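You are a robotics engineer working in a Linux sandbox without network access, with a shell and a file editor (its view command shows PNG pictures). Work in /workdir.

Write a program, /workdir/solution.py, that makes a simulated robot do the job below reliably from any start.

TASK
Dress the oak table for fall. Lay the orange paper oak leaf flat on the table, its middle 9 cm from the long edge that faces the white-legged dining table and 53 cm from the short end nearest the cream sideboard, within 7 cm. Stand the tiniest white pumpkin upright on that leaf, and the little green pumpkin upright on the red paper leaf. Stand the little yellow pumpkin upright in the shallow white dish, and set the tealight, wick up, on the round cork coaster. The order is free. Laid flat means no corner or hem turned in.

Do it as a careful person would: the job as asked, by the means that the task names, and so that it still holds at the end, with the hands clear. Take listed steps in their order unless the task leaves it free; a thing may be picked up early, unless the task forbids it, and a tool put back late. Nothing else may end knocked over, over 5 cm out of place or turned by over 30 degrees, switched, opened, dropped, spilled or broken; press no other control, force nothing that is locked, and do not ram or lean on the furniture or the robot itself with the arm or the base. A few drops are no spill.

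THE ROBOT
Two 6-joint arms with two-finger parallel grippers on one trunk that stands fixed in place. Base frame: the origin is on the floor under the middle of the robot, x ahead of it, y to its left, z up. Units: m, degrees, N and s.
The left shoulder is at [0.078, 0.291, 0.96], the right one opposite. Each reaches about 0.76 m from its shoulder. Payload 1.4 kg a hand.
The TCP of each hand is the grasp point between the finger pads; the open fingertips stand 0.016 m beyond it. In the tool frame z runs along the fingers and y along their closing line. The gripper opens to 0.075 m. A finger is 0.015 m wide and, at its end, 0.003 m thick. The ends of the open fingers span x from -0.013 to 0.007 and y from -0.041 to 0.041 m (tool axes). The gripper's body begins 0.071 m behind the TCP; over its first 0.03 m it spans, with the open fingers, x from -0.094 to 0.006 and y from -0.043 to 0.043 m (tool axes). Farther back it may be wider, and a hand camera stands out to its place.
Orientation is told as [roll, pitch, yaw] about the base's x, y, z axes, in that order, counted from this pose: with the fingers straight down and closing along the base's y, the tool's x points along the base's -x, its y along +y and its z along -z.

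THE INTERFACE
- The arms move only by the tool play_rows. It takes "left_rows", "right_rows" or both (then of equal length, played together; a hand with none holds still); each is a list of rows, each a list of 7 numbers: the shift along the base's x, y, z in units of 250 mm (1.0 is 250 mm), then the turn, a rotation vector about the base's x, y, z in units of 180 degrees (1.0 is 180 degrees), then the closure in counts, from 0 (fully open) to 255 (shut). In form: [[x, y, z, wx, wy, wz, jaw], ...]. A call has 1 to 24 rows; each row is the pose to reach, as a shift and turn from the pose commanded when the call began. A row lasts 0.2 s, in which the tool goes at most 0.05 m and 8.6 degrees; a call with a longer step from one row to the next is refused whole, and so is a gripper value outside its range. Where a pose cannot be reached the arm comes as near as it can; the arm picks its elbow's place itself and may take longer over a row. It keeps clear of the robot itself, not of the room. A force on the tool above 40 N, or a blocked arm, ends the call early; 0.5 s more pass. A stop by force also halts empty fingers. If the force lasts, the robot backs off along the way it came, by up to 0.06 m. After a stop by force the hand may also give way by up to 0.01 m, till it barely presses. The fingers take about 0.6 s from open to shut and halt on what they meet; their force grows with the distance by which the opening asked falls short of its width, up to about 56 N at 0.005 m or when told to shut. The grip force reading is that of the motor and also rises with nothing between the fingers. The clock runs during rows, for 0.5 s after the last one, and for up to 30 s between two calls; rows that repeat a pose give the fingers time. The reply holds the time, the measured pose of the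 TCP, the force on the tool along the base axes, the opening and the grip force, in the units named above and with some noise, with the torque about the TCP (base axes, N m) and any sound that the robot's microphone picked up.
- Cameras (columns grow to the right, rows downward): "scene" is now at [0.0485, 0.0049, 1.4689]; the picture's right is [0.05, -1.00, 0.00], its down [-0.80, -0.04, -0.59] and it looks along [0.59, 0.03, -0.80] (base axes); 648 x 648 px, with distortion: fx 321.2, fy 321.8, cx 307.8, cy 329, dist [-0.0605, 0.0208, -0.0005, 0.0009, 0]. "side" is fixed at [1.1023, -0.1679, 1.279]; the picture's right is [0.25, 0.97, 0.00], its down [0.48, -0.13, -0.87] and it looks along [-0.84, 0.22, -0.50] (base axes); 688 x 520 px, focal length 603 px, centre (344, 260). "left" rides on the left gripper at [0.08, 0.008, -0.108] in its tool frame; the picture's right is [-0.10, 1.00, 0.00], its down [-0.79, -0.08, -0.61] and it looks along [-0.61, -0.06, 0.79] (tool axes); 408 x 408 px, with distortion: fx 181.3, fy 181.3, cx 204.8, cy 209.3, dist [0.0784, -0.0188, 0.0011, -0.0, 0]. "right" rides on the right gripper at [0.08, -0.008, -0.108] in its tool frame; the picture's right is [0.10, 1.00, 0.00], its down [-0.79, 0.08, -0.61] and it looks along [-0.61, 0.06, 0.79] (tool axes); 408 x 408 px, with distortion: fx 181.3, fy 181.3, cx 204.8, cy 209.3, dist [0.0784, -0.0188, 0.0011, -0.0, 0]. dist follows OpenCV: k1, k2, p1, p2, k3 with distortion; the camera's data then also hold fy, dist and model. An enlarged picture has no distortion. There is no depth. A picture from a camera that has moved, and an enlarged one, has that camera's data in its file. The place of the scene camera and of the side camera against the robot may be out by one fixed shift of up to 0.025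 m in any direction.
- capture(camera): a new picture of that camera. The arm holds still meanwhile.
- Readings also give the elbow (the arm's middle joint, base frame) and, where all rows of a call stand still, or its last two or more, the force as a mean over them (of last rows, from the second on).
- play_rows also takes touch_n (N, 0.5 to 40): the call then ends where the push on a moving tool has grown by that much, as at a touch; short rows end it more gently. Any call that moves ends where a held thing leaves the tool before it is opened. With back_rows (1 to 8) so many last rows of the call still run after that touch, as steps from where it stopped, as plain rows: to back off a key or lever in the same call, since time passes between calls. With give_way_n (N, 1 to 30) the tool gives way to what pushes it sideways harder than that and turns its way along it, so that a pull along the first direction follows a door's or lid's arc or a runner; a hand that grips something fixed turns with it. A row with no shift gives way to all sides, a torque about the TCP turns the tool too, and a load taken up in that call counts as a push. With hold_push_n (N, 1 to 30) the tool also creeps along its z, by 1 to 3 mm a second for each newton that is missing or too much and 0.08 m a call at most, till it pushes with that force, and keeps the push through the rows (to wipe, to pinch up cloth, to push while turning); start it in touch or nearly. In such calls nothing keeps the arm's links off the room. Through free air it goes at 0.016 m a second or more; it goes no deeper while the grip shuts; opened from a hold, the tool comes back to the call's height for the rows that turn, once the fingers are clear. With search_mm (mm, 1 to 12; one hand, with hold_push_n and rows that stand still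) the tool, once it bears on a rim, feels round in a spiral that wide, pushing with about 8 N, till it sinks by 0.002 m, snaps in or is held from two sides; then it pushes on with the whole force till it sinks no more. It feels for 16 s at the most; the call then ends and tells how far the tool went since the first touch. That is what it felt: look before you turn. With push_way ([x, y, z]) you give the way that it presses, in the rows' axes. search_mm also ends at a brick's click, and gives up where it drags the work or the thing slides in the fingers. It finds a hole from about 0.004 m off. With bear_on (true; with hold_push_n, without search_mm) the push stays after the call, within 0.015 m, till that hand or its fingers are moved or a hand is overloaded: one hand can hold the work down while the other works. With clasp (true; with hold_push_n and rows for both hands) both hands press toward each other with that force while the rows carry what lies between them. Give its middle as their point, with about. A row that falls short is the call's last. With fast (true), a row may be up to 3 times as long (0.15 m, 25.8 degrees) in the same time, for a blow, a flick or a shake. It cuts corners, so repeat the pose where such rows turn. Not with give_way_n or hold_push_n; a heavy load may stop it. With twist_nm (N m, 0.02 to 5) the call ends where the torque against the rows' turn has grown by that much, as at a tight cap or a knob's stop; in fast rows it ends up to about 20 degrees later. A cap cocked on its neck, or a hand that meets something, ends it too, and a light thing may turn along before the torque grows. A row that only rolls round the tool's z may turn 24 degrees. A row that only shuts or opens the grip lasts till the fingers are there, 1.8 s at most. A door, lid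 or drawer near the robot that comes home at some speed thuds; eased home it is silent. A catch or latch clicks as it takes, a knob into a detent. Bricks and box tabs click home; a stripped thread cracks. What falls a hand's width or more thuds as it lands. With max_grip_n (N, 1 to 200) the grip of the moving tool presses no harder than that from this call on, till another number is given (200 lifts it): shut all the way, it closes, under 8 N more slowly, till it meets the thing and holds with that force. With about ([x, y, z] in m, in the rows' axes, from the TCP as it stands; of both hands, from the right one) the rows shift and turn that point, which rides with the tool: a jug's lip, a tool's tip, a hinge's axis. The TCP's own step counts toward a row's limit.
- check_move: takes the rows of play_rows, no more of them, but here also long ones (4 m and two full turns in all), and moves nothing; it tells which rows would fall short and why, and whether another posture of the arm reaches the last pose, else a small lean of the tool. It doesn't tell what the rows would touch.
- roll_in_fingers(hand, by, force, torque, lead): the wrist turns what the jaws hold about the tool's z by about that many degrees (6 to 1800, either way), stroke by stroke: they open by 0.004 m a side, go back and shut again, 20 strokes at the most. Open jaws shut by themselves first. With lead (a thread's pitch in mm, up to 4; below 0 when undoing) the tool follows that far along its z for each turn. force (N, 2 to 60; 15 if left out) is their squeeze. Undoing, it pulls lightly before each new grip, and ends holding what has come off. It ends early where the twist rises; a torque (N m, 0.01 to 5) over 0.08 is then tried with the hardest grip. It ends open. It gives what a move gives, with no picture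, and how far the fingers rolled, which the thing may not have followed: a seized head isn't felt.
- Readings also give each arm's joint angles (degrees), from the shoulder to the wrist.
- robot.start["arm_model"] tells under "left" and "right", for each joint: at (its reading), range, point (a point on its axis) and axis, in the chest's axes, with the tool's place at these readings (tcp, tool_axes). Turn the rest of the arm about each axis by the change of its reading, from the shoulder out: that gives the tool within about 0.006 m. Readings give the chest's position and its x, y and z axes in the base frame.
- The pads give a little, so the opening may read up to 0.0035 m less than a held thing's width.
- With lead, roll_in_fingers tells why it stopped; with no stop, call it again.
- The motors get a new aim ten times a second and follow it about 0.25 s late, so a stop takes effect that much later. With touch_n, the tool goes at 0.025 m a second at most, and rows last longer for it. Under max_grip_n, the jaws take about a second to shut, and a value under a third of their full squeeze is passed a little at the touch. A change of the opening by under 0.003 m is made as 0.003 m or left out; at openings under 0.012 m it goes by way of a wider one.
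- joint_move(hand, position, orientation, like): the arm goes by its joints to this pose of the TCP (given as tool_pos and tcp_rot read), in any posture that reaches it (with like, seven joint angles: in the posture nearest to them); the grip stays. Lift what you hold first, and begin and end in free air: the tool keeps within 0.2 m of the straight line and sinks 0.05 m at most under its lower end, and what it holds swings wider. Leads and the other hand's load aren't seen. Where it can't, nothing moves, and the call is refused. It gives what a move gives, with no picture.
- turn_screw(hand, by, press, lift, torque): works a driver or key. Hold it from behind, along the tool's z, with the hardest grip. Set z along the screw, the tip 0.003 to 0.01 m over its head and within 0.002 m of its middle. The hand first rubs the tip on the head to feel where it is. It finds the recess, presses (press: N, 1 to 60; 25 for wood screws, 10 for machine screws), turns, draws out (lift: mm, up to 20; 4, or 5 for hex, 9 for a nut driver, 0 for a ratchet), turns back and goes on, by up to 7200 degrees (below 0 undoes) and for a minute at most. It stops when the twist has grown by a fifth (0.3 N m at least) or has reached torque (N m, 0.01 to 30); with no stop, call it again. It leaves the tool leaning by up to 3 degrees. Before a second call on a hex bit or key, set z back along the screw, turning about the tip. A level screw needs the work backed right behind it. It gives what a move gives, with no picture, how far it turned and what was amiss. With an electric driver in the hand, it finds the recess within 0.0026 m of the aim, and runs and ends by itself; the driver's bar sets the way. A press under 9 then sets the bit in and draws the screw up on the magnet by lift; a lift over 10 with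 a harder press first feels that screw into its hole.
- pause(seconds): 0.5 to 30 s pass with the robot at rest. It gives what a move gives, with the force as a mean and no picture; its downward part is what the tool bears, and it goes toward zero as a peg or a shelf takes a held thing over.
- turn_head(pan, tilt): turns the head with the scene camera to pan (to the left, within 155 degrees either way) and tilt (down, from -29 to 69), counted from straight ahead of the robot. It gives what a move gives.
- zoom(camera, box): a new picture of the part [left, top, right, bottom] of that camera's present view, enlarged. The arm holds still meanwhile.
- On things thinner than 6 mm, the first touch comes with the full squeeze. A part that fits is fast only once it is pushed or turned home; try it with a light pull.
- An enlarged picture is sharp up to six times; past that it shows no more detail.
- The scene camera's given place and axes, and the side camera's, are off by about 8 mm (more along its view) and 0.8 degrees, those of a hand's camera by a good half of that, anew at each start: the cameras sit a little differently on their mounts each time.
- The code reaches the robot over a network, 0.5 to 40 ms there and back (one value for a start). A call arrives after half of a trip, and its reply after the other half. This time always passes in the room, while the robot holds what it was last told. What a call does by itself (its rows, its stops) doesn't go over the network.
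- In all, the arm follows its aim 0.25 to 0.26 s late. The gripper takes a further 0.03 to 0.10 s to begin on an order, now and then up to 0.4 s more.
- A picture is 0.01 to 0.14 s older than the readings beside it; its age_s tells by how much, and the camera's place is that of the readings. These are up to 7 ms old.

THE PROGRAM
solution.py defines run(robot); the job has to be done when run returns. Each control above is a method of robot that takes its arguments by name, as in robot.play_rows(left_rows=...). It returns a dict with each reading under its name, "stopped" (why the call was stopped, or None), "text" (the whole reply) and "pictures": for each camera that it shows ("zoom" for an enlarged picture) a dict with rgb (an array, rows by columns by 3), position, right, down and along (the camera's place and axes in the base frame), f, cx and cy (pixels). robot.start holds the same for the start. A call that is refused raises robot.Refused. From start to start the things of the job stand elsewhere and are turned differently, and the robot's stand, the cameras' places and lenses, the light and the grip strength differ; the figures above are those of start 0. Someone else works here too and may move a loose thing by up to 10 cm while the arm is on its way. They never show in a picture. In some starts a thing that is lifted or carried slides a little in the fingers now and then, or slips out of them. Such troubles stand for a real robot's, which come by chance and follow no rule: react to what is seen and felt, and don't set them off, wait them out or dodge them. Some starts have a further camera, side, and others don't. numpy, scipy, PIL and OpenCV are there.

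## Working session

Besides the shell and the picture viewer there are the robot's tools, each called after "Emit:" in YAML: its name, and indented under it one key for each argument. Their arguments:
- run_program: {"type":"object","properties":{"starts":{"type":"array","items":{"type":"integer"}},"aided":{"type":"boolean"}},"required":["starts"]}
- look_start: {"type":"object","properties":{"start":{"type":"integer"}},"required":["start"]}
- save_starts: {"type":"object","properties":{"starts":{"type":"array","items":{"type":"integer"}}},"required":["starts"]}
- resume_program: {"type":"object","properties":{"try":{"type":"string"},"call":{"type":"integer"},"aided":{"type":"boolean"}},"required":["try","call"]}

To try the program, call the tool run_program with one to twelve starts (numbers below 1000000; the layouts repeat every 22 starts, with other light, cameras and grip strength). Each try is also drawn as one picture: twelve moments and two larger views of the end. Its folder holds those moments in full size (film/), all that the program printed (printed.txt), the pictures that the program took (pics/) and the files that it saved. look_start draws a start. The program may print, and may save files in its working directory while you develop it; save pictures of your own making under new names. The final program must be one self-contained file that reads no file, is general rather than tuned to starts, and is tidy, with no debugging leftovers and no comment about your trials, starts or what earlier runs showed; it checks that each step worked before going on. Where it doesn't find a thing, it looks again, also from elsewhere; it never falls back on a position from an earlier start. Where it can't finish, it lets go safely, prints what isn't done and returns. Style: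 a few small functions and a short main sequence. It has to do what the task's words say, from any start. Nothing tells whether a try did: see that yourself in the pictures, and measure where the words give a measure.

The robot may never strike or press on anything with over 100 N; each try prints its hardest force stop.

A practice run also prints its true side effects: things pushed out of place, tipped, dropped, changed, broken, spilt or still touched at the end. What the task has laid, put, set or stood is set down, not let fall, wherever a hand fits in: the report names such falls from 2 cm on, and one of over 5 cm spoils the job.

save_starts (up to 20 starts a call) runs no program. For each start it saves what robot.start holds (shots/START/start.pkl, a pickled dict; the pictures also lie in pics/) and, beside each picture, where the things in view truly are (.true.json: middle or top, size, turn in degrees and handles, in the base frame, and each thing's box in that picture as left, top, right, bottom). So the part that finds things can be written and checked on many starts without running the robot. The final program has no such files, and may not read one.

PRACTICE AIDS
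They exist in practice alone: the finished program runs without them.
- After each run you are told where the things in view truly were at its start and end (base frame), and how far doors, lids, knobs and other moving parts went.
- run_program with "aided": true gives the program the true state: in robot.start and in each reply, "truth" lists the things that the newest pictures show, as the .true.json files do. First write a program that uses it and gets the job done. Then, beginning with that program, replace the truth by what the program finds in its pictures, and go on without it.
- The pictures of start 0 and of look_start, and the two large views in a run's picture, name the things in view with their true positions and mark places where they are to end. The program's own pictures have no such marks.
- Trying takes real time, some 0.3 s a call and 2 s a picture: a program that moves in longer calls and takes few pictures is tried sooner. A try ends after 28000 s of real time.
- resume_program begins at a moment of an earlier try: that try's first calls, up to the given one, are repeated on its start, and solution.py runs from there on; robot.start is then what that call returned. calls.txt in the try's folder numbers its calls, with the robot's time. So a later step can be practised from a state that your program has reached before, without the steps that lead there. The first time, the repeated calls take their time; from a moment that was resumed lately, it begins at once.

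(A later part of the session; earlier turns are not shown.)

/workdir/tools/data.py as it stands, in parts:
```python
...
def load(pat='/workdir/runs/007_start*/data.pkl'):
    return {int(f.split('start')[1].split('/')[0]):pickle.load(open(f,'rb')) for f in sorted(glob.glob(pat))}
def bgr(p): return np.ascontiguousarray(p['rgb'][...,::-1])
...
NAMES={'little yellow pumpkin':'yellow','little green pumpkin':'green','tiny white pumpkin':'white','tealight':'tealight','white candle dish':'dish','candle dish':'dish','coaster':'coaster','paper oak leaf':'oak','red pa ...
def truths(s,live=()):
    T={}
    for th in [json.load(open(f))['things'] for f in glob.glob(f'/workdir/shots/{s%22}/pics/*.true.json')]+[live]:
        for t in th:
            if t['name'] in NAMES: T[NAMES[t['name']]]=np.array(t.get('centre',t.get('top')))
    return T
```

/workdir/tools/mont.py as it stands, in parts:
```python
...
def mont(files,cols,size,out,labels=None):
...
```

```bash
cd /workdir; ls; ls tools runs; cat tools/k.py; cat tools/dev.py
```

```text
pics
runs
shots
solution.py
start0
tools
view
runs:
002_start1
004_start0
005_start0
006_start0
007_start1
007_start10
007_start15
007_start19
007_start36
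007_start4
007_start43
007_start6
008_start0

tools:
__pycache__
col.py
col2.py
data.py
dev.py
k.py
kin.py
mont.py
summ.py
t1.py
t2.py
t3.py
t4.py
t5.py
t6.py
vis.py
import numpy as np
from scipy.spatial.transform import Rotation as Rot
SIDE={'left':1,'right':-1}
DOWN=np.diag([-1.,1,-1])
UPPER,FORE,BEND,LINK=0.264,np.hypot(.245,.06),np.arctan2(.06,.245),0.074
WRIST=np.array([-0.044,0,-0.1663])
def rot(ax,deg): return Rot.from_euler(ax,deg,degrees=True).as_matrix()
def attitude(yaw,tilt,roll=0): return rot('z',yaw)@rot('y',-tilt)@DOWN@rot('z',roll)
LOW=np.array([-170,-88,2,-88,-88,-118.]);HIGH=np.array([146,118,175,88,88,118.])
def ik(hand,p,R):
    """q = azimuth, shoulder, elbow, pitch, sway, roll"""
    w=p+R@WRIST-[0.06,0.3*SIDE[hand],0.96]
    az=np.arctan2(w[1],w[0]); Rz=rot('z',np.degrees(az)); L=Rz.T@R
    sway=np.arcsin(np.clip(L[1,2],-1,1)); pitch=np.arctan2(-L[2,2],L[0,2])
    r=np.hypot(w[0],w[1])-0.02-LINK*np.cos(pitch); z=w[2]+LINK*np.sin(pitch)
    c=(r*r+z*z-UPPER**2-FORE**2)/(2*UPPER*FORE)
    if abs(c)>1: return None
    e=np.arccos(c)
    sh=np.arctan2(r,z)-np.arctan2(FORE*np.sin(e),UPPER+FORE*np.cos(e))
    el=e+BEND
    M=(Rot.from_euler('YZ',[pitch,sway]).as_matrix()@rot('y',90)).T@L
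    q=np.degrees([az,sh,el,pitch-sh-el+np.pi/2,sway,np.arctan2(M[1,0],M[0,0])])
    return q
def fk(hand,q):
    a=np.radians(q); Rz=rot('z',q[0]); b=np.array([0.06,0.3*SIDE[hand],0.96])
    d=lambda t:Rz@np.array([np.sin(t),0,np.cos(t)])
    s=b+Rz@[0.02,0,0]; e=s+UPPER*d(a[1]); j4=e+FORE*d(a[1]+a[2]-BEND); w=j4+LINK*d(a[1]+a[2]+a[3])
    R=Rz@Rot.from_euler('YZ',[q[1]+q[2]+q[3]-90,q[4]],degrees=True).as_matrix()@rot('y',90)@rot('z',q[5])
    return w-R@WRIST,R,np.array([s,e,j4,w])
def ok(q,m=0): return q is not None and np.all(q>LOW+m) and np.all(q<HIGH-m)
def pose(r,h):
    return np.array(r[h+'_tool_pos']), rot('xyz',r[h+'_tcp_rot'])@DOWN
if __name__=='__main__':
    import pickle
    np.set_printoptions(precision=3,suppress=True)
    for s in (0,19):
        d=pickle.load(open(f'/workdir/shots/{s}/start.pkl','rb'))
        for h in SIDE:
            p,R=pose(d,h);q=ik(h,p,R);print(q,d[h+'_joint angles'],fk(h,q)[0]-p,abs(fk(h,q)[1]-R).max())
    for z in (0.79,0.81,0.85,0.9,0.95,1.0,1.05):
        out=[]
        for t in (-20,0,15,30,40,45,50,55,60,70):
            rs=[r for r in np.arange(0.1,0.8,0.002) if ok(ik('left',np.array([0.06+r,0.3,z]),attitude(0,t)))]
            out.append(f'{t}:{rs[0]:.2f}-{rs[-1]:.3f}' if rs else f'{t}:-')
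        print(z,*out)
    print(fk('left',np.array([90,0,90,60,0,0])))
import numpy as np, time, pickle
from k import *
np.set_printoptions(precision=4,suppress=True,linewidth=160)
class Arm:
    def __init__(s,robot,h):
        s.robot,s.h=robot,h; s.p,s.R=pose(robot.start,h); s.jaw=0; s.r=robot.start
    def rows(s,poses,**kw):
        for i in range(0,len(poses),24):
            ch=poses[i:i+24]
            rows=[[*((p-s.p)/0.25).tolist(),*(Rot.from_matrix(R@s.R.T).as_rotvec()/np.pi).tolist(),s.jaw] for p,R in ch]
            s.r=s.robot.play_rows(**{s.h+'_rows':rows},**kw); s.p,s.R=ch[-1]
            if s.r['stopped']: print('STOP',s.r['stopped']); break
        return s.r
    def joints(s,q1,step=0.04,ang=7,**kw):
        q0=ik(s.h,s.p,s.R); q1=np.array(q1,float)
        for n in range(1,200):
            P=[fk(s.h,q0+(q1-q0)*i/n)[:2] for i in range(n+1)]
            if all(np.linalg.norm(a[0]-b[0])<step and np.degrees(Rot.from_matrix(a[1]@b[1].T).magnitude())<ang for a,b in zip(P,P[1:])): break
        return s.rows(P[1:],**kw)
    def go(s,p,R,**kw): return s.joints(ik(s.h,np.array(p),R),**kw)
    def line(s,p,R=None,step=0.02,hold=0,**kw):
        R=s.R if R is None else R; p=np.array(p); rv=Rot.from_matrix(R@s.R.T).as_rotvec()
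        n=max(1,int(np.ceil(max(np.linalg.norm(p-s.p)/step,np.degrees(np.linalg.norm(rv))/6))))
        return s.rows([(s.p+(p-s.p)*i/n,Rot.from_rotvec(rv*i/n).as_matrix()@s.R) for i in list(range(1,n+1))+[n]*hold],**kw)
    def grip(s,jaw,**kw):
        s.jaw=jaw; return s.rows([(s.p,s.R)],**kw)
    def park(s): return s.joints([90*SIDE[s.h],-10,95,70,0,0])
    def show(s,t=''):
        p,R=pose(s.r,s.h); r=s.r;h=s.h
        print(t,'t',r['time'],'cmd',s.p,'err mm',((p-s.p)*1000).round(1),'deg',np.degrees(Rot.from_matrix(R@s.R.T).as_rotvec()).round(1),'F',r[h+'_wrist_force'],'w',r[h+'_width'],r[h+'_grip_force'])
def truth(r,name):
    for t in r['truth']:
        if t['name']==name and 'centre' in t: return t
def look(robot,box=(130,200,480,450)): return robot.zoom(camera='scene',box=list(box))
```

```bash
cd /workdir; cat tools/vis.py; cat tools/t2.py; cat tools/t5.py; cat tools/t6.py; cat tools/data.py; cat solution.py
```

```text
import numpy as np, cv2
from collections import namedtuple
from scipy.optimize import least_squares
from scipy import ndimage
TABLE=0.78
Kind=namedtuple('Kind','colour radius depth level height')
KINDS={'yellow':Kind('yellow',0.0335,0.0275,0.027,0.062),
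 'green':Kind('green',0.0315,0.027,0.026,0.066),
 'white':Kind('white',0.026,0.021,0.021,0.052),
 'tealight':Kind('white',0.0185,0.001,0.015,0.017),
 'dish':Kind('white',0.0745,0.002,0.019,0.02),
 'coaster':Kind('cork',0.05,0.003,0.004,0.006),
 'oak':Kind('orange',0.065,0,0,0),'red':Kind('red',0.065,0,0,0)}
COLOURS={
 'white':(lambda a,b,l:(a+0.6*b<-0.075)&(b<0.04)&(a>-0.3)&(l>-0.6),(-0.12,-0.09),0.09),
 'green':(lambda a,b,l:(a-0.5*b<-0.13)&(b>0.05)&(l>-1.3),(-0.18,0.23),0.12),
 'yellow':(lambda a,b,l:(b>0.25)&(a<0.12+0.15*b)&(a>-0.05),(0.09,0.72),0.22),
 'cork':(lambda a,b,l:(b+0.5*a>0.16)&(a>-0.02)&(a<0.28)&(l>-0.8),(0.08,0.28),0.08),
 'orange':(lambda a,b,l:(a+0.5*b>0.18)&(a<0.34)&(l>-0.6),(0.2,0.29),0.1),
 'red':(lambda a,b,l:(a>0.3)&(l>-0.8),(0.54,0.18),0.18)}
def disc(n): return cv2.getStructuringElement(cv2.MORPH_ELLIPSE,(n,n))
class View:
    def __init__(s,pic,around,radius,shift=0):
        s.eye=pic['position']+shift; s.axes=np.array([pic['right'],pic['down'],pic['along']]); s.f=pic['f']; s.c=np.array([pic['cx'],pic['cy']])
        s.rgb=pic['rgb']
        log=np.log(cv2.GaussianBlur(pic['rgb'].astype(np.float32),(0,0),0.8)+4)
        tone=np.dstack([log[...,0]-log[...,1],log[...,1]-log[...,2],log.mean(2)])
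        px=np.indices(tone.shape[:2])[::-1].transpose(1,2,0)
        near=np.linalg.norm(s.on_plane(px)[...,:2]-around[:2],axis=2)<radius
        wood=near&(tone[...,0]>0.08)&(tone[...,0]<0.3)&(tone[...,1]>0.06)&(tone[...,1]<0.35)&(tone[...,2]>4.1)
        s.wood=np.median(tone[wood],0)
        s.tone=tone-s.wood
        s.blind=cv2.dilate((s.tone[...,2]<-0.9).astype(np.uint8)&(s.tone[...,1]<0),disc(7))
        s.blind[[0,1,-2,-1]]=1; s.blind[:,[0,1,-2,-1]]=1
    def rays(s,px):
        d=np.concatenate([(px-s.c)/s.f,np.ones_like(px[...,:1])],-1)@s.axes
        return d/np.linalg.norm(d,axis=-1,keepdims=True)
    def on_plane(s,px,z=TABLE):
        d=s.rays(px); return s.eye+d*((z-s.eye[2])/np.minimum(d[...,2:],-1e-3))
    def project(s,X):
        d=(X-s.eye)@s.axes.T; return s.c+s.f*d[...,:2]/d[...,2:]
    def patches(s,colour):
        rule,typ,tol=COLOURS[colour]
        m=cv2.morphologyEx(rule(*s.tone.transpose(2,0,1)).astype(np.uint8),cv2.MORPH_OPEN,disc(3))
        n,lab,st,_=cv2.connectedComponentsWithStats(m)
        for i in range(1,n):
            if st[i,4]>40:
                p=lab==i
                if np.linalg.norm(np.median(s.tone[p][:,:2],0)-typ)<tol: yield p
def miss(eye,rays,P,k):
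    sc=np.array([1,1,k.radius/k.depth]); d=rays*sc; d/=np.linalg.norm(d,axis=1,keepdims=True)
    return np.linalg.norm(np.cross((P-eye)*sc,d),axis=1)-k.radius
def rounds(v,name,zsig):
    k=KINDS[name]; out=[]; z0=TABLE+k.level
    for p in v.patches(k.colour):
        p=ndimage.binary_fill_holes(cv2.morphologyEx(p.astype(np.uint8),cv2.MORPH_CLOSE,disc(5))).astype(np.uint8)
        edge=max(cv2.findContours(p,cv2.RETR_EXTERNAL,cv2.CHAIN_APPROX_NONE)[0],key=len)[:,0]
        edge=edge[v.blind[edge[:,1],edge[:,0]]==0]
        if len(edge)<20: continue
        dist=cv2.distanceTransform(np.pad(p,1),cv2.DIST_L2,5)[1:-1,1:-1]
        for _ in range(3):
            _,rho,_,c=cv2.minMaxLoc(dist)
            if rho<4: break
            cv2.circle(dist,c,int(rho*1.3),0,-1)
            ray=v.rays(np.array(c,float)); minor=np.hypot(k.radius*ray[2],k.depth*np.hypot(*ray[:2]))
            P=v.eye+ray*v.f*minor/rho/(ray@v.axes[2])**1.5
            if abs(P[2]-z0)>0.03+0.3*(v.eye[2]-z0): continue
            if zsig<0.002: P=v.on_plane(np.array(c,float),z0)
            R=v.rays(edge.astype(float)); tol=0.06*k.radius
            for gate in (0.5,0.2):
                r=R[abs(miss(v.eye,R,P,k))<gate*k.radius]
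                if len(r)<15: break
                P=least_squares(lambda P:np.r_[miss(v.eye,r,P,k)/tol,np.full(10,(P[2]-z0)/zsig*0.3)],P,loss='soft_l1',x_scale=0.01).x
            on=edge[abs(miss(v.eye,R,P,k))<1.6*tol]-v.project(P)
            cover=len(set((np.degrees(np.arctan2(on[:,1],on[:,0]))//15).tolist()))/24
            out.append((cover,P,edge[abs(miss(v.eye,R,P,k))<3*tol]))
    return sorted(out,key=lambda o:-o[0])
def leaves(v,name):
    out=[]
    for p in v.patches(KINDS[name].colour):
        edge=max(cv2.findContours(p.astype(np.uint8),cv2.RETR_EXTERNAL,cv2.CHAIN_APPROX_NONE)[0],key=len)[:,0]
        X=v.on_plane(edge.astype(float))[:,:2].astype(np.float32); m=cv2.moments(X)
        if 0.003<m['m00']<0.016: out.append((m['m00'],np.array([m['m10']/m['m00'],m['m01']/m['m00'],TABLE]),edge))
    return sorted(out,key=lambda o:-o[0])
from data import *; from vis import *; from k import *; from mont import mont
np.set_printoptions(precision=1,suppress=True,linewidth=200)
def tips(pic,p,R,width):
    ax=np.array([pic['right'],pic['down'],pic['along']]); c=np.array([pic['cx'],pic['cy']]); f=pic['f']
    g=cv2.GaussianBlur(pic['rgb'].astype(np.float32),(0,0),0.6).mean(2); out=[]
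    X=np.array([p+R@[0.004,sg*(width/2+0.0015),0.016] for sg in (-1,1)]); D=(X-pic['position'])@ax.T; U=c+f*D[:,:2]/D[:,2:]
    for u in U:
        w=int(f*0.11); l,t=int(u[0]-w),int(u[1]-w); crop=g[max(t,0):t+2*w+w,max(l,0):l+2*w]
        thr=(np.percentile(crop,3)+np.percentile(crop[:w//2],50))/2
        n,lab,st,_=cv2.connectedComponentsWithStats(cv2.morphologyEx((crop<thr).astype(np.uint8),cv2.MORPH_OPEN,disc(3)))
        i=1+np.argmax(st[1:,4]); ys,xs=np.nonzero(lab==i); top=ys<=ys.min()+1
        out.append([xs[top].mean()+max(l,0),ys.min()+max(t,0)])
    out=np.array(out); n=(out-c)/f; n0=(U-c)/f
    z=D[:,2].mean()*np.linalg.norm(n0[0]-n0[1])/np.linalg.norm(n[0]-n[1])
    mid=np.r_[n.mean(0),1]*z; mid0=np.r_[n0.mean(0),1]*D[:,2].mean()
    roll=np.degrees(np.arctan2(*(n[1]-n[0])[::-1])-np.arctan2(*(n0[1]-n0[0])[::-1]))
    return out,U,(mid0-mid)@ax,roll
if __name__=='__main__':
  ims=[]
  for s,d in load().items():
    for h in SIDE:
        o=[]
        for e in d['D']:
            if e.get('hand')==h and not e['full']:
                p,R=e['pose']; px,U,sh,roll=tips(e['pic'],p,R,e['width']); o.append([*(R.T@sh*1000),roll])
                if len(o)==1:
                    im=bgr(e['pic']).copy()
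                    for a,b in zip(px,U): cv2.circle(im,tuple(a.astype(int)),2,(0,0,255),-1); cv2.circle(im,tuple(b.astype(int)),2,(0,255,0),-1)
                    ims.append(im[180:,60:350]); ep=R.T@(e['pic']['position']-p)*1000
        if not o: continue
        o=np.array(o); print(s,h,len(o),np.median(o,0),'spread',np.median(abs(o-np.median(o,0)),0),abs(o-np.median(o,0)).max(0),'eye',ep,e['pic']['f'])
  mont(ims[:8],4,400,'../view/a.png')
from data import *; from vis import *; from k import *; from t2 import tips; from mont import mont
np.set_printoptions(precision=4,suppress=True,linewidth=200)
A=load()
def calibrated(s,e):
    T=truths(s,e['truth']); v=View(e['pic'],np.array([0.65,0.1]),0.3); obs=[]
    for n,k in KINDS.items():
        c=[] if n in('oak','red') else rounds(v,n,0.001)
        if c: obs.append((n,v.rays(c[0][2].astype(float)),np.r_[T[n][:2],TABLE+k.level]))
    def res(x):
        Q=Rot.from_rotvec(x[:3]).as_matrix()
        return np.concatenate([miss(v.eye+x[3:],r@Q.T,P,KINDS[n])/np.sqrt(len(r))/0.001 for n,r,P in obs]+[x[:3]/0.01,x[3:]/0.02])
    x=least_squares(res,np.zeros(6),x_scale=0.01).x
    v.eye=v.eye+x[3:]; v.axes=v.axes@Rot.from_rotvec(x[:3]).as_matrix().T
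    return v,x
if __name__=='__main__':
    for s in A: x=calibrated(s,A[s]['D'][2])[1]; print(s,np.degrees(x[:3]).round(1),(x[3:]*1000).round(0))
    e=[e for e in A[15]['D'] if e.get('hand')=='left' and e['full']][0]; p,R=e['pose']
    v=View(e['pic'],p,0.3,R@np.array([0.003,-0.0025,-0.003]))
    ys,zs=np.meshgrid(np.arange(-0.1,0.1,0.0004),np.arange(0.03,-0.11,-0.0004))
    U=v.project(p+np.dstack([ys*0+0.006,ys,zs])@R.T).astype(np.float32)
    im=cv2.remap(bgr(e['pic']),U[...,0],U[...,1],cv2.INTER_CUBIC); im=(255*(im/255.)**0.5).astype(np.uint8)
    for y in np.arange(-0.1,0.1,0.02): cv2.line(im,(int((y+0.1)/0.0004),0),(int((y+0.1)/0.0004),999),(0,160,0)); cv2.putText(im,f'{y:.2f}',(int((y+0.1)/0.0004),30),0,.35,(0,0,255))
    for z in np.arange(-0.1,0.03,0.02): cv2.line(im,(0,int((0.03-z)/0.0004)),(999,int((0.03-z)/0.0004)),(0,160,0)); cv2.putText(im,f'{z:.2f}',(0,int((0.03-z)/0.0004)),0,.35,(0,0,255))
    ims=[im]
    for s,z in ((15,0.78),(15,0.893)):
        v,_=calibrated(s,A[s]['D'][1]); ys,xs=np.meshgrid(np.arange(0.7,-0.7,-0.002),np.arange(1.3,-0.1,-0.002))
        U=v.project(np.dstack([xs,ys,xs*0+z])).astype(np.float32); im=cv2.remap(bgr(A[s]['D'][1]['pic']),U[...,0],U[...,1],cv2.INTER_CUBIC)
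        for g in np.arange(-0.7,1.4,0.1):
            cv2.line(im,(int((0.7-g)/.002),0),(int((0.7-g)/.002),999),(0,160,0)); cv2.line(im,(0,int((1.3-g)/.002)),(999,int((1.3-g)/.002)),(0,160,0))
            cv2.putText(im,f'{g:.1f}',(int((0.7-g)/.002),30),0,.35,(0,0,255)); cv2.putText(im,f'{g:.1f}',(0,int((1.3-g)/.002)),0,.35,(0,0,255))
        ims.append(im)
    mont(ims,3,640,'../view/a.png')
from data import *; from vis import *; from mont import mont
import time
np.set_printoptions(precision=3,suppress=True,linewidth=200)
def sample(v,img,X,fill=np.nan):
    U=v.project(X).astype(np.float32); return cv2.remap(img,U[...,0],U[...,1],cv2.INTER_LINEAR,borderValue=(fill,)*3)
def edges(v,places):
    mid=places.mean(0); tone=v.tone.astype(np.float32).copy(); tone[(tone[...,2]<-0.9)|(np.hypot(tone[...,0],tone[...,1])>0.15)]=np.nan
    tone=tone*np.float32([3,3,1])
    def steps(along,across,span,reach):
        t=np.arange((places-mid).dot(across).max()+0.015,reach,0.002)
        X=mid+t[:,None,None]*across+span[None,:,None]*along
        S=sample(v,tone,X); return t[2:-2],np.nan_to_num(S[:-4]-S[4:])
    best=(0,)
    az=np.degrees(np.arctan2(mid[1],mid[0]))
    for ang in np.radians(np.arange(az-70,az+70,1.0)):
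        inward=np.array([np.cos(ang),np.sin(ang),0]); right=np.array([np.sin(ang),-np.cos(ang),0])
        t,D=steps(right,-inward,np.arange(-0.3,0.7,0.01),0.45)
        if len(t)<3: continue
        sc=np.clip(D[...,2],-0.08,0.08).mean(1); i=sc.argmax()
        if sc[i]>best[0]: best=(sc[i],t[i],inward,right,np.degrees(ang))
    sc,near,inward,right,ang=best
    t,D=steps(inward,-right,np.arange(0.02,0.6,0.005)-near,0.6)
    prof=np.linalg.norm(np.clip(D,-0.1,0.1).mean(1),axis=1)
    i=np.argmax(prof>0.5*prof.max()); i+=prof[i:i+6].argmax()
    return mid-near*inward-t[i]*right,inward,right,sc,ang,prof,i
if __name__=='__main__':
  for s,d in load().items():
    for k in (1,2):
        e=d['D'][k]; T=truths(s,e['truth']); v=View(e['pic'],np.array([0.65,0.1]),0.3); P={}
        for n in KINDS:
            c=leaves(v,n) if n in('oak','red') else rounds(v,n,0.001)
            if c: P[n]=c[0][1]
        bias=np.mean([P[n]-T[n] for n in P],0); pl=np.array(list(P.values())); pl[:,2]=TABLE; t=time.time()
        c,inw,r,sc,ang,prof,i=edges(v,pl)
        print(s,k,len(P),((c+0.09*inw+0.53*r-bias-T['goal'])[:2]*1000).round(),round(sc,3),round(ang,1),'before',prof[:max(i-5,1)].max().round(3),'at',prof[i].round(3),'max',prof.max().round(3),round(time.time()-t,2))
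import pickle,glob,numpy as np,cv2
def load(pat='/workdir/runs/007_start*/data.pkl'):
    return {int(f.split('start')[1].split('/')[0]):pickle.load(open(f,'rb')) for f in sorted(glob.glob(pat))}
def bgr(p): return np.ascontiguousarray(p['rgb'][...,::-1])
import json
NAMES={'little yellow pumpkin':'yellow','little green pumpkin':'green','tiny white pumpkin':'white','tealight':'tealight','white candle dish':'dish','candle dish':'dish','coaster':'coaster','paper oak leaf':'oak','red paper leaf':'red','table edge near the pumpkin candle':'goal'}
def truths(s,live=()):
    T={}
    for th in [json.load(open(f))['things'] for f in glob.glob(f'/workdir/shots/{s%22}/pics/*.true.json')]+[live]:
        for t in th:
            if t['name'] in NAMES: T[NAMES[t['name']]]=np.array(t.get('centre',t.get('top')))
    return T
import os, sys, time, pickle
sys.path.insert(0,'/workdir/tools')
from dev import *
def run(robot):
    L,A=Arm(robot,'left'),Arm(robot,'right'); D=[]
    L.joints([120,-30,110,70,0,0])
    robot.turn_head(pan=0,tilt=60)
    for p,R in (([0.36,-0.02,1.0],attitude(90,30)@rot('z',0)),([0.38,0.03,1.0],attitude(40,20,-60)),([0.36,0.0,1.02],attitude(45,70,90)),([0.42,0.0,1.12],attitude(40,80,0))):
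        if not ok(ik('right',np.array(p),R)): print('skip',p,ik('right',np.array(p),R)); continue
        A.go(p,R)
        r=robot.zoom(camera='scene',box=[170,110,530,470]); D.append((r['pictures']['zoom'],pose(A.r,'right')))
        r=robot.capture(camera='side'); D.append((r['pictures']['side'],pose(A.r,'right')))
    pickle.dump(D,open('data.pkl','wb'))
    A.joints([20,-10,95,70,0,0])
    R=attitude(25,65); A.jaw=0
    A.go([0.58,-0.07,0.88],R)
    def j(t): print(t,'z',A.r['right_tool_pos'][2],'dq',(ik('right',*pose(A.r,'right'))-ik('right',A.p,A.R)).round(2),A.r['right_wrist_force'],A.r['right_torque'])
    j('go')
    for i in range(12):
        A.line(A.p-[0,0,0.007]); j(A.p[2].round(3))
        if A.r['right_tool_pos'][2]-A.p[2]>0.022: break
    robot.capture(camera='side')
    A.line([0.58,-0.07,0.88]); j('up')
    for d in ([0,.004,0],[0,.004,0],[0,.004,0],[0,-.004,0],[0,-.004,0],[0,-.004,0],[0,-.004,0]):
        A.line(A.p+d); j(d)
```

View /workdir/start0/pics/000_scene.png

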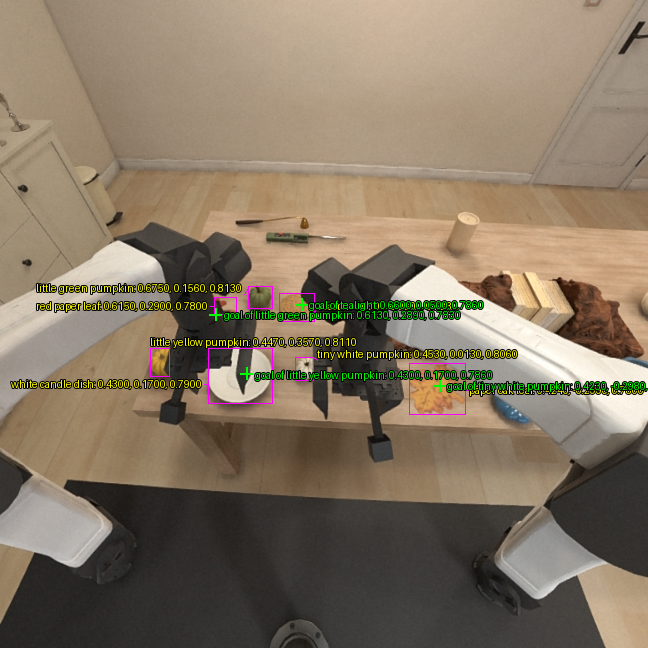

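```bash
cd /workdir; cat tools/mont.py tools/summ.py; python3 tools/summ.py 2>&1 | head -80; ls runs/007_start1 runs/008_start0; ls shots/0 shots/0/pics
```

```text
import sys,cv2,numpy as np
def mont(files,cols,size,out,labels=None):
    ims=[]
    for i,f in enumerate(files):
        im=cv2.imread(f) if isinstance(f,str) else f
        if im is None: im=np.zeros((size,size,3),np.uint8)
        s=size/max(im.shape[:2]); im=cv2.resize(im,None,fx=s,fy=s,interpolation=cv2.INTER_AREA if s<1 else cv2.INTER_CUBIC)
        c=np.zeros((size,size,3),np.uint8); c[:im.shape[0],:im.shape[1]]=im[:size,:size]
        lab=labels[i] if labels else (f[-28:] if isinstance(f,str) else str(i))
        cv2.putText(c,lab,(3,14),0,0.45,(0,255,0),1)
        ims.append(c)
    while len(ims)%cols: ims.append(np.zeros_like(ims[0]))
    cv2.imwrite(out,np.vstack([np.hstack(ims[i:i+cols]) for i in range(0,len(ims),cols)]))
if __name__=='__main__':
    mont(sys.argv[4:],int(sys.argv[2]),int(sys.argv[3]),sys.argv[1])
import json,glob,pickle
for s in range(40):
    d=pickle.load(open(f'shots/{s}/start.pkl','rb'))
    T={}
    for f in glob.glob(f'shots/{s}/pics/*.true.json'):
        for t in json.load(open(f))['things']:
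            k=t['name']+('' if 'centre' in t else '^')
            T[k]=t
    print(s,list(d['pictures']),d['head pan, tilt'],d['chest position'],d['chest axes'][0], d['left_tool_pos'], d['right_tool_pos'])
    if s<24:
      for k in sorted(T):
        t=T[k]; print('    ',k,t.get('centre',t.get('top')),t.get('size'),t.get('yaw'),t.get('tilt'))
0 ['scene', 'right', 'left', 'side'] [3.0, 53.6] [-0.0001, -0.0, 0.96] [1.0, -0.0004, 0.0] [0.2948, 0.1546, 1.002] [0.2645, -0.0701, 1.0017]
     candle dish^ [0.43, 0.17, 0.786] [0.07, 0.07] 180.0 None
     coaster [0.66, 0.05, 0.783] [0.1, 0.1, 0.006] 180.0 0
     coaster^ [0.66, 0.05, 0.786] [0.08, 0.08] 180.0 None
     little green pumpkin [0.675, 0.156, 0.813] [0.066, 0.065, 0.066] 115.0 0
     little yellow pumpkin [0.447, 0.357, 0.811] [0.07, 0.068, 0.062] 5.0 0
     paper oak leaf [0.424, -0.299, 0.78] None None None
     red paper leaf [0.615, 0.29, 0.78] None None None
     table edge near the pumpkin candle^ [0.42, -0.12, 0.78] [0.14, 0.16] 180.0 None
     tealight [0.683, -0.103, 0.788] [0.038, 0.038, 0.017] -140.0 0
     tiny white pumpkin [0.453, 0.013, 0.806] [0.052, 0.055, 0.052] -94.0 0
     white candle dish [0.43, 0.17, 0.79] [0.15, 0.148, 0.02] 180.0 0
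1 ['scene', 'right', 'left', 'side'] [4.3, 59.0] [-0.0001, -0.0, 0.96] [1.0, -0.0004, 0.0] [0.2871, 0.1685, 1.0018] [0.2656, -0.0648, 1.002]
     brown carved bookend [0.554, -0.328, 0.878] [0.183, 0.278, 0.195] 180.0 0
     candle dish^ [0.38, 0.17, 0.786] [0.07, 0.07] 180.0 None
     coaster [0.61, 0.05, 0.783] [0.1, 0.1, 0.006] 180.0 0
     coaster^ [0.61, 0.05, 0.786] [0.08, 0.08] 180.0 None
     little green pumpkin [0.526, 0.158, 0.813] [0.066, 0.065, 0.066] -32.0 0
     little yellow pumpkin [0.377, 0.367, 0.811] [0.07, 0.068, 0.062] -40.0 0
     paper oak leaf [0.374, -0.299, 0.78] None None None
     red paper leaf [0.565, 0.29, 0.78] None None None
     table edge near the pumpkin candle^ [0.37, -0.12, 0.78] [0.14, 0.16] 180.0 None
     tealight [0.451, -0.039, 0.788] [0.038, 0.038, 0.017] -91.0 0
     tiny white pumpkin [0.43, 0.045, 0.806] [0.052, 0.055, 0.052] 81.0 0
     white candle dish [0.38, 0.17, 0.79] [0.15, 0.148, 0.02] 180.0 0
2 ['scene', 'right', 'left', 'side'] [3.3, 59.4] [-0.0001, 0.0, 0.9599] [1.0, -0.0004, 0.0] [0.3028, 0.1399, 1.002] [0.2647, -0.0633, 1.0023]
     candle dish^ [0.43, 0.17, 0.786] [0.07, 0.07] 180.0 None
     coaster [0.66, 0.05, 0.783] [0.1, 0.1, 0.006] 180.0 0
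     coaster^ [0.66, 0.05, 0.786] [0.08, 0.08] 180.0 None
     little green pumpkin [0.643, 0.174, 0.813] [0.066, 0.065, 0.066] -16.0 0
     little yellow pumpkin [0.386, 0.342, 0.811] [0.07, 0.068, 0.062] 65.0 0
     paper oak leaf [0.424, -0.299, 0.78] None None None
     red paper leaf [0.615, 0.29, 0.78] None None None
     table edge near the pumpkin candle^ [0.42, -0.12, 0.78] [0.14, 0.16] 180.0 None
     tealight [0.7, -0.121, 0.788] [0.038, 0.038, 0.017] 154.0 0
     tiny white pumpkin [0.484, 0.018, 0.806] [0.052, 0.055, 0.052] -108.0 0
     white candle dish [0.43, 0.17, 0.79] [0.15, 0.148, 0.02] 180.0 0
3 ['scene', 'right', 'left', 'side'] [-2.7, 58.7] [-0.0001, -0.0001, 0.96] [1.0, 0.0, 0.0] [0.2932, 0.1576, 1.0022] [0.2573, -0.09, 1.0016]
     candle dish^ [0.48, 0.17, 0.786] [0.07, 0.07] -180.0 None
     coaster^ [0.71, 0.05, 0.786] [0.08, 0.08] -180.0 None
     little green pumpkin [0.623, 0.149, 0.813] [0.066, 0.065, 0.066] 87.0 0
     little yellow pumpkin [0.511, 0.308, 0.811] [0.07, 0.068, 0.062] 56.0 0
     paper oak leaf [0.475, -0.299, 0.78] None None None
     red paper leaf [0.665, 0.29, 0.78] None None None
     table edge near the pumpkin candle^ [0.47, -0.12, 0.78] [0.14, 0.16] -180.0 None
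     tealight [0.704, -0.103, 0.788] [0.038, 0.038, 0.017] -145.0 0
     tiny white pumpkin [0.544, -0.027, 0.806] [0.052, 0.055, 0.052] -134.0 0
     white candle dish [0.48, 0.17, 0.79] [0.15, 0.148, 0.02] -180.0 0
4 ['scene', 'right', 'left', 'side'] [-5.2, 60.2] [-0.0001, 0.0, 0.96] [1.0, -0.0004, 0.0] [0.306, 0.1298, 1.0025] [0.2906, -0.1594, 1.0014]
     candle dish^ [0.48, 0.12, 0.786] [0.07, 0.07] 180.0 None
     coaster^ [0.71, 0.0, 0.786] [0.08, 0.08] 180.0 None
     little green pumpkin [0.711, 0.113, 0.813] [0.066, 0.065, 0.066] -53.0 0
     little yellow pumpkin [0.444, 0.281, 0.811] [0.07, 0.068, 0.062] -103.0 0
     paper oak leaf [0.474, -0.349, 0.78] None None None
     red paper leaf [0.665, 0.24, 0.78] None None None
     table edge near the pumpkin candle^ [0.47, -0.17, 0.78] [0.14, 0.16] 180.0 None
     tealight [0.721, -0.166, 0.788] [0.038, 0.038, 0.017] -175.0 0
     tiny white pumpkin [0.596, -0.023, 0.806] [0.052, 0.055, 0.052] -25.0 0
     white candle dish [0.48, 0.12, 0.79] [0.15, 0.148, 0.02] 180.0 0
5 ['scene', 'right', 'left', 'side'] [-8.8, 56.0] [0.0, -0.0001, 0.96] [1.0, -0.0004, 0.0] [0.257, 0.0931, 1.0011] [0.2886, -0.1658, 1.0017]
     blue pumpkin lid [0.395, -0.53, 0.822] [0.11, 0.11, 0.084] 144.0 0
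     brown carved bookend [0.604, -0.378, 0.878] [0.183, 0.278, 0.195] 180.0 0
     candle dish^ [0.43, 0.12, 0.786] [0.07, 0.07] 180.0 None
     coaster^ [0.66, 0.0, 0.786] [0.08, 0.08] 180.0 None
     little green pumpkin [0.592, 0.098, 0.813] [0.066, 0.065, 0.066] -95.0 0
     little yellow pumpkin [0.495, 0.259, 0.811] [0.07, 0.068, 0.062] 87.0 0
     paper oak leaf [0.424, -0.349, 0.78] None None None
     red paper leaf [0.615, 0.24, 0.78] None None None
     table edge near the pumpkin candle^ [0.42, -0.17, 0.78] [0.14, 0.16] 180.0 None
     tealight [0.503, -0.146, 0.788] [0.038, 0.038, 0.017] 138.0 0
     tiny white pumpkin [0.519, -0.008, 0.806] [0.052, 0.055, 0.052] 72.0 0
     white candle dish [0.43, 0.12, 0.79] [0.15, 0.148, 0.02] 180.0 0
6 ['scene', 'right', 'left', 'side'] [-3.7, 49.8] [0.0001, -0.0001, 0.9601] [1.0, -0.0004, 0.0] [0.2583, 0.0934, 1.002] [0.2872, -0.17, 1.0022]
     blue pumpkin lid [0.395, -0.53, 0.822] [0.11, 0.11, 0.084] 144.0 0
     brown carved bookend [0.604, -0.378, 0.878] [0.183, 0.278, 0.195] 180.0 0
     candle dish^ [0.43, 0.12, 0.786] [0.07, 0.07] 180.0 None
     coaster^ [0.66, 0.0, 0.786] [0.08, 0.08] 180.0 None
     little green pumpkin [0.646, 0.111, 0.813] [0.066, 0.065, 0.066] 101.0 0
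     little yellow pumpkin [0.453, 0.255, 0.811] [0.07, 0.068, 0.062] 86.0 0
     paper oak leaf [0.424, -0.349, 0.78] None None None
runs/007_start1:
calls.txt
data.pkl
film
film.png
pics
printed.txt
solution.py

runs/008_start0:
calls.txt
data.pkl
film
film.png
pics
printed.txt
solution.py
shots/0:
pics
start.pkl

shots/0/pics:
000_left.json
000_left.png
000_left.true.json
000_right.json
000_right.png
000_right.true.json
000_scene.json
000_scene.png
000_scene.true.json
000_side.json
000_side.png
000_side.true.json
```

```bash
cd /workdir/tools; cat > lay.py <<'E'
from data import *
import numpy as np
for s in range(22):
    T=truths(s)
    for k in range(22,40):
        if k%22==s:
            import glob,json
            for f in glob.glob(f'/workdir/shots/{k}/pics/*.true.json'):
                for t in json.load(open(f))['things']:
                    if t['name'] in NAMES and NAMES[t['name']] not in T: T[NAMES[t['name']]]=np.array(t.get('centre',t.get('top')))
    print(s,' '.join(f"{n[:3]}({T[n][0]:.3f},{T[n][1]:.3f})" if n in T else f'{n[:3]}(?)' for n in ('goal','white','yellow','dish','green','red','tealight','coaster')))
E
python3 lay.py; python3 - <<'E'
import sys; sys.path.insert(0,'/workdir/tools')
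from data import *; from mont import mont
A=load()
print([(i,{k:(v if k not in('pic','truth','pose') else '..') for k,v in e.items()}) for i,e in enumerate(A[1]['D'][:6])], A[1].keys())
mont([bgr(A[s]['D'][1]['pic']) for s in (1,6,10,15,19,43)],3,560,'/workdir/view/a.png',[str(s) for s in (1,6,10,15,19,43)])
E
cat /workdir/runs/007_start1/solution.py
```

```text
0 goa(0.420,-0.120) whi(0.453,0.013) yel(0.447,0.357) dis(0.430,0.170) gre(0.675,0.156) red(0.615,0.290) tea(0.683,-0.103) coa(0.660,0.050)
1 goa(0.370,-0.120) whi(0.430,0.045) yel(0.377,0.367) dis(0.380,0.170) gre(0.526,0.158) red(0.565,0.290) tea(0.451,-0.039) coa(0.610,0.050)
2 goa(0.420,-0.120) whi(0.484,0.018) yel(0.386,0.342) dis(0.430,0.170) gre(0.643,0.174) red(0.615,0.290) tea(0.700,-0.121) coa(0.660,0.050)
3 goa(0.470,-0.120) whi(0.544,-0.027) yel(0.511,0.308) dis(0.480,0.170) gre(0.623,0.149) red(0.665,0.290) tea(0.704,-0.103) coa(0.710,0.050)
4 goa(0.470,-0.170) whi(0.596,-0.023) yel(0.444,0.281) dis(0.480,0.120) gre(0.711,0.113) red(0.665,0.240) tea(0.721,-0.166) coa(0.710,0.000)
5 goa(0.420,-0.170) whi(0.519,-0.008) yel(0.495,0.259) dis(0.430,0.120) gre(0.592,0.098) red(0.615,0.240) tea(0.503,-0.146) coa(0.660,0.000)
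6 goa(0.420,-0.170) whi(0.517,-0.041) yel(0.453,0.255) dis(0.430,0.120) gre(0.646,0.111) red(0.615,0.240) tea(0.559,-0.186) coa(0.660,0.000)
7 goa(0.420,-0.170) whi(0.460,-0.039) yel(0.432,0.303) dis(0.430,0.120) gre(0.646,0.123) red(0.615,0.240) tea(0.686,-0.178) coa(0.660,0.000)
8 goa(0.420,-0.170) whi(0.445,-0.031) yel(0.444,0.281) dis(0.430,0.120) gre(0.634,0.108) red(0.615,0.240) tea(0.606,-0.155) coa(0.660,0.000)
9 goa(0.420,-0.170) whi(0.509,-0.125) yel(0.445,0.273) dis(0.430,0.120) gre(0.710,0.122) red(0.615,0.240) tea(0.662,-0.164) coa(0.660,0.000)
10 goa(0.629,-0.106) whi(0.606,-0.025) yel(0.335,0.238) dis(0.431,0.106) gre(0.563,0.160) red(0.477,0.322) tea(0.774,-0.011) coa(0.679,0.184)
11 goa(0.370,-0.220) whi(0.452,-0.087) yel(0.352,0.206) dis(0.380,0.070) gre(0.582,0.080) red(0.565,0.190) tea(0.502,-0.183) coa(0.610,-0.050)
12 goa(0.470,-0.120) whi(0.596,0.109) yel(0.420,0.321) dis(0.480,0.170) gre(0.703,0.180) red(0.665,0.290) tea(0.624,-0.033) coa(0.710,0.050)
13 goa(0.370,-0.120) whi(0.493,-0.047) yel(0.407,0.365) dis(0.380,0.170) gre(0.601,0.173) red(0.565,0.290) tea(0.613,-0.129) coa(0.610,0.050)
14 goa(0.370,-0.220) whi(0.522,-0.170) yel(0.410,0.219) dis(0.380,0.070) gre(0.561,0.061) red(0.565,0.190) tea(0.699,-0.277) coa(0.610,-0.050)
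15 goa(0.470,-0.120) whi(0.655,0.168) yel(0.461,0.335) dis(0.480,0.170) gre(0.761,0.162) red(0.665,0.290) tea(0.661,-0.108) coa(0.710,0.050)
16 goa(0.370,-0.120) whi(0.506,-0.075) yel(0.399,0.309) dis(0.380,0.170) gre(0.640,0.161) red(0.565,0.290) tea(0.607,-0.119) coa(0.610,0.050)
17 goa(0.370,-0.220) whi(0.416,-0.094) yel(0.338,0.255) dis(0.380,0.070) gre(0.590,0.066) red(0.565,0.190) tea(0.516,-0.136) coa(0.610,-0.050)
18 goa(0.420,-0.170) whi(0.495,-0.023) yel(0.430,0.293) dis(0.430,0.120) gre(0.624,0.112) red(0.615,0.240) tea(0.665,-0.105) coa(0.660,0.000)
19 goa(0.488,0.177) whi(0.448,0.344) yel(0.203,0.523) dis(0.290,0.389) gre(0.498,0.594) red(0.336,0.605) tea(0.507,0.296) coa(0.537,0.467)
20 goa(0.470,-0.170) whi(0.488,-0.006) yel(0.493,0.293) dis(0.480,0.120) gre(0.752,0.125) red(0.665,0.240) tea(0.672,-0.108) coa(0.710,0.000)
21 goa(0.420,-0.170) whi(0.444,-0.092) yel(0.458,0.279) dis(0.430,0.120) gre(0.605,0.121) red(0.615,0.240) tea(0.524,-0.199) coa(0.660,0.000)
[(0, {'tag': 'wide', 'pic': '..', 'truth': '..'}), (1, {'tag': 'scene', 'pic': '..', 'truth': '..'}), (2, {'tag': 'scene', 'pic': '..', 'truth': '..'}), (3, {'tag': 'scene', 'pic': '..', 'truth': '..'}), (4, {'tag': 'scene', 'pic': '..', 'truth': '..'}), (5, {'tag': 'little yellow pumpkin', 'hand': 'left', 'pic': '..', 'truth': '..', 'pose': '..', 'cmd': (array([0.35927426, 0.36325355, 0.92561481]), array([[-9.45048056e-01, -2.06788154e-01,  2.53224863e-01],
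       [-1.99742018e-01,  9.78385742e-01,  5.35207125e-02],
       [-2.58819045e-01, -2.62187240e-18, -9.65925826e-01]])), 'width': 0.075, 'back': 0.07, 'full': True})] dict_keys(['D', 'J', 'start'])
import os, sys, time, pickle
sys.path.insert(0,'/workdir/tools')
from dev import *
def run(robot):
    arms={h:Arm(robot,h) for h in SIDE}; D=[]; J=[]
    for a in arms.values(): a.park()
    r=robot.capture(camera='scene'); D.append(dict(tag='wide',pic=r['pictures']['scene'],truth=r['truth']))
    T={t['name']:np.array(t['centre']) for t in r['truth'] if 'centre' in t}
    mid=(T['red paper leaf']+T['paper oak leaf'])/2
    robot.turn_head(pan=float(np.degrees(np.arctan2(mid[1],mid[0]))),tilt=54)
    for box in ([0,0,648,648],[110,110,538,538],[110,200,340,430],[300,200,530,430]):
        r=robot.zoom(camera='scene',box=box); D.append(dict(tag='scene',pic=r['pictures']['zoom'],truth=r['truth']))
    truth0=D[1]['truth']
    for h,a in arms.items():
        base=np.array([0.06,0.3*SIDE[h]])
        for name in ['little yellow pumpkin','white candle dish','red paper leaf','little green pumpkin','coaster','tiny white pumpkin','tealight','paper oak leaf']:
            if name not in T: continue
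            P=T[name]; d=P[:2]-base; other=np.linalg.norm(P[:2]-base*[1,-1])
            if np.linalg.norm(d)>other+0.03: continue
            yaw=np.degrees(np.arctan2(d[1],d[0])); P=np.array([P[0],P[1],0.808])
            tilt=next((t for t in range(15,56,5) if ok(ik(h,P+[*(d/np.linalg.norm(d)*0.01),0],attitude(yaw,t)))),55)
            R=attitude(yaw,tilt)
            a.joints([yaw,-10,95,70,0,0])
            for back,up in ((0.07,0.05),(0.035,0.035)):
                p=P-back*R[:,2]+[0,0,up]
                if not ok(ik(h,p,R)): continue
                if back<0.05 and (tilt>40 or name in('paper oak leaf','tealight')): continue
                a.go(p,R); J.append((h,ik(h,a.p,a.R),ik(h,*pose(a.r,h))))
                for box in ([0,0,408,408],[94,50,314,270]):
                    r=robot.zoom(camera=h,box=box); D.append(dict(tag=name,hand=h,pic=r['pictures']['zoom'],truth=r['truth'],pose=pose(a.r,h),cmd=(a.p,a.R),width=a.r[h+'_width'],back=back,full=box[0]==0))
            a.joints([yaw,-10,95,70,0,0])
        a.park()
    pickle.dump(dict(D=D,J=J,start={k:v for k,v in robot.start.items()}),open('data.pkl','wb'))
```

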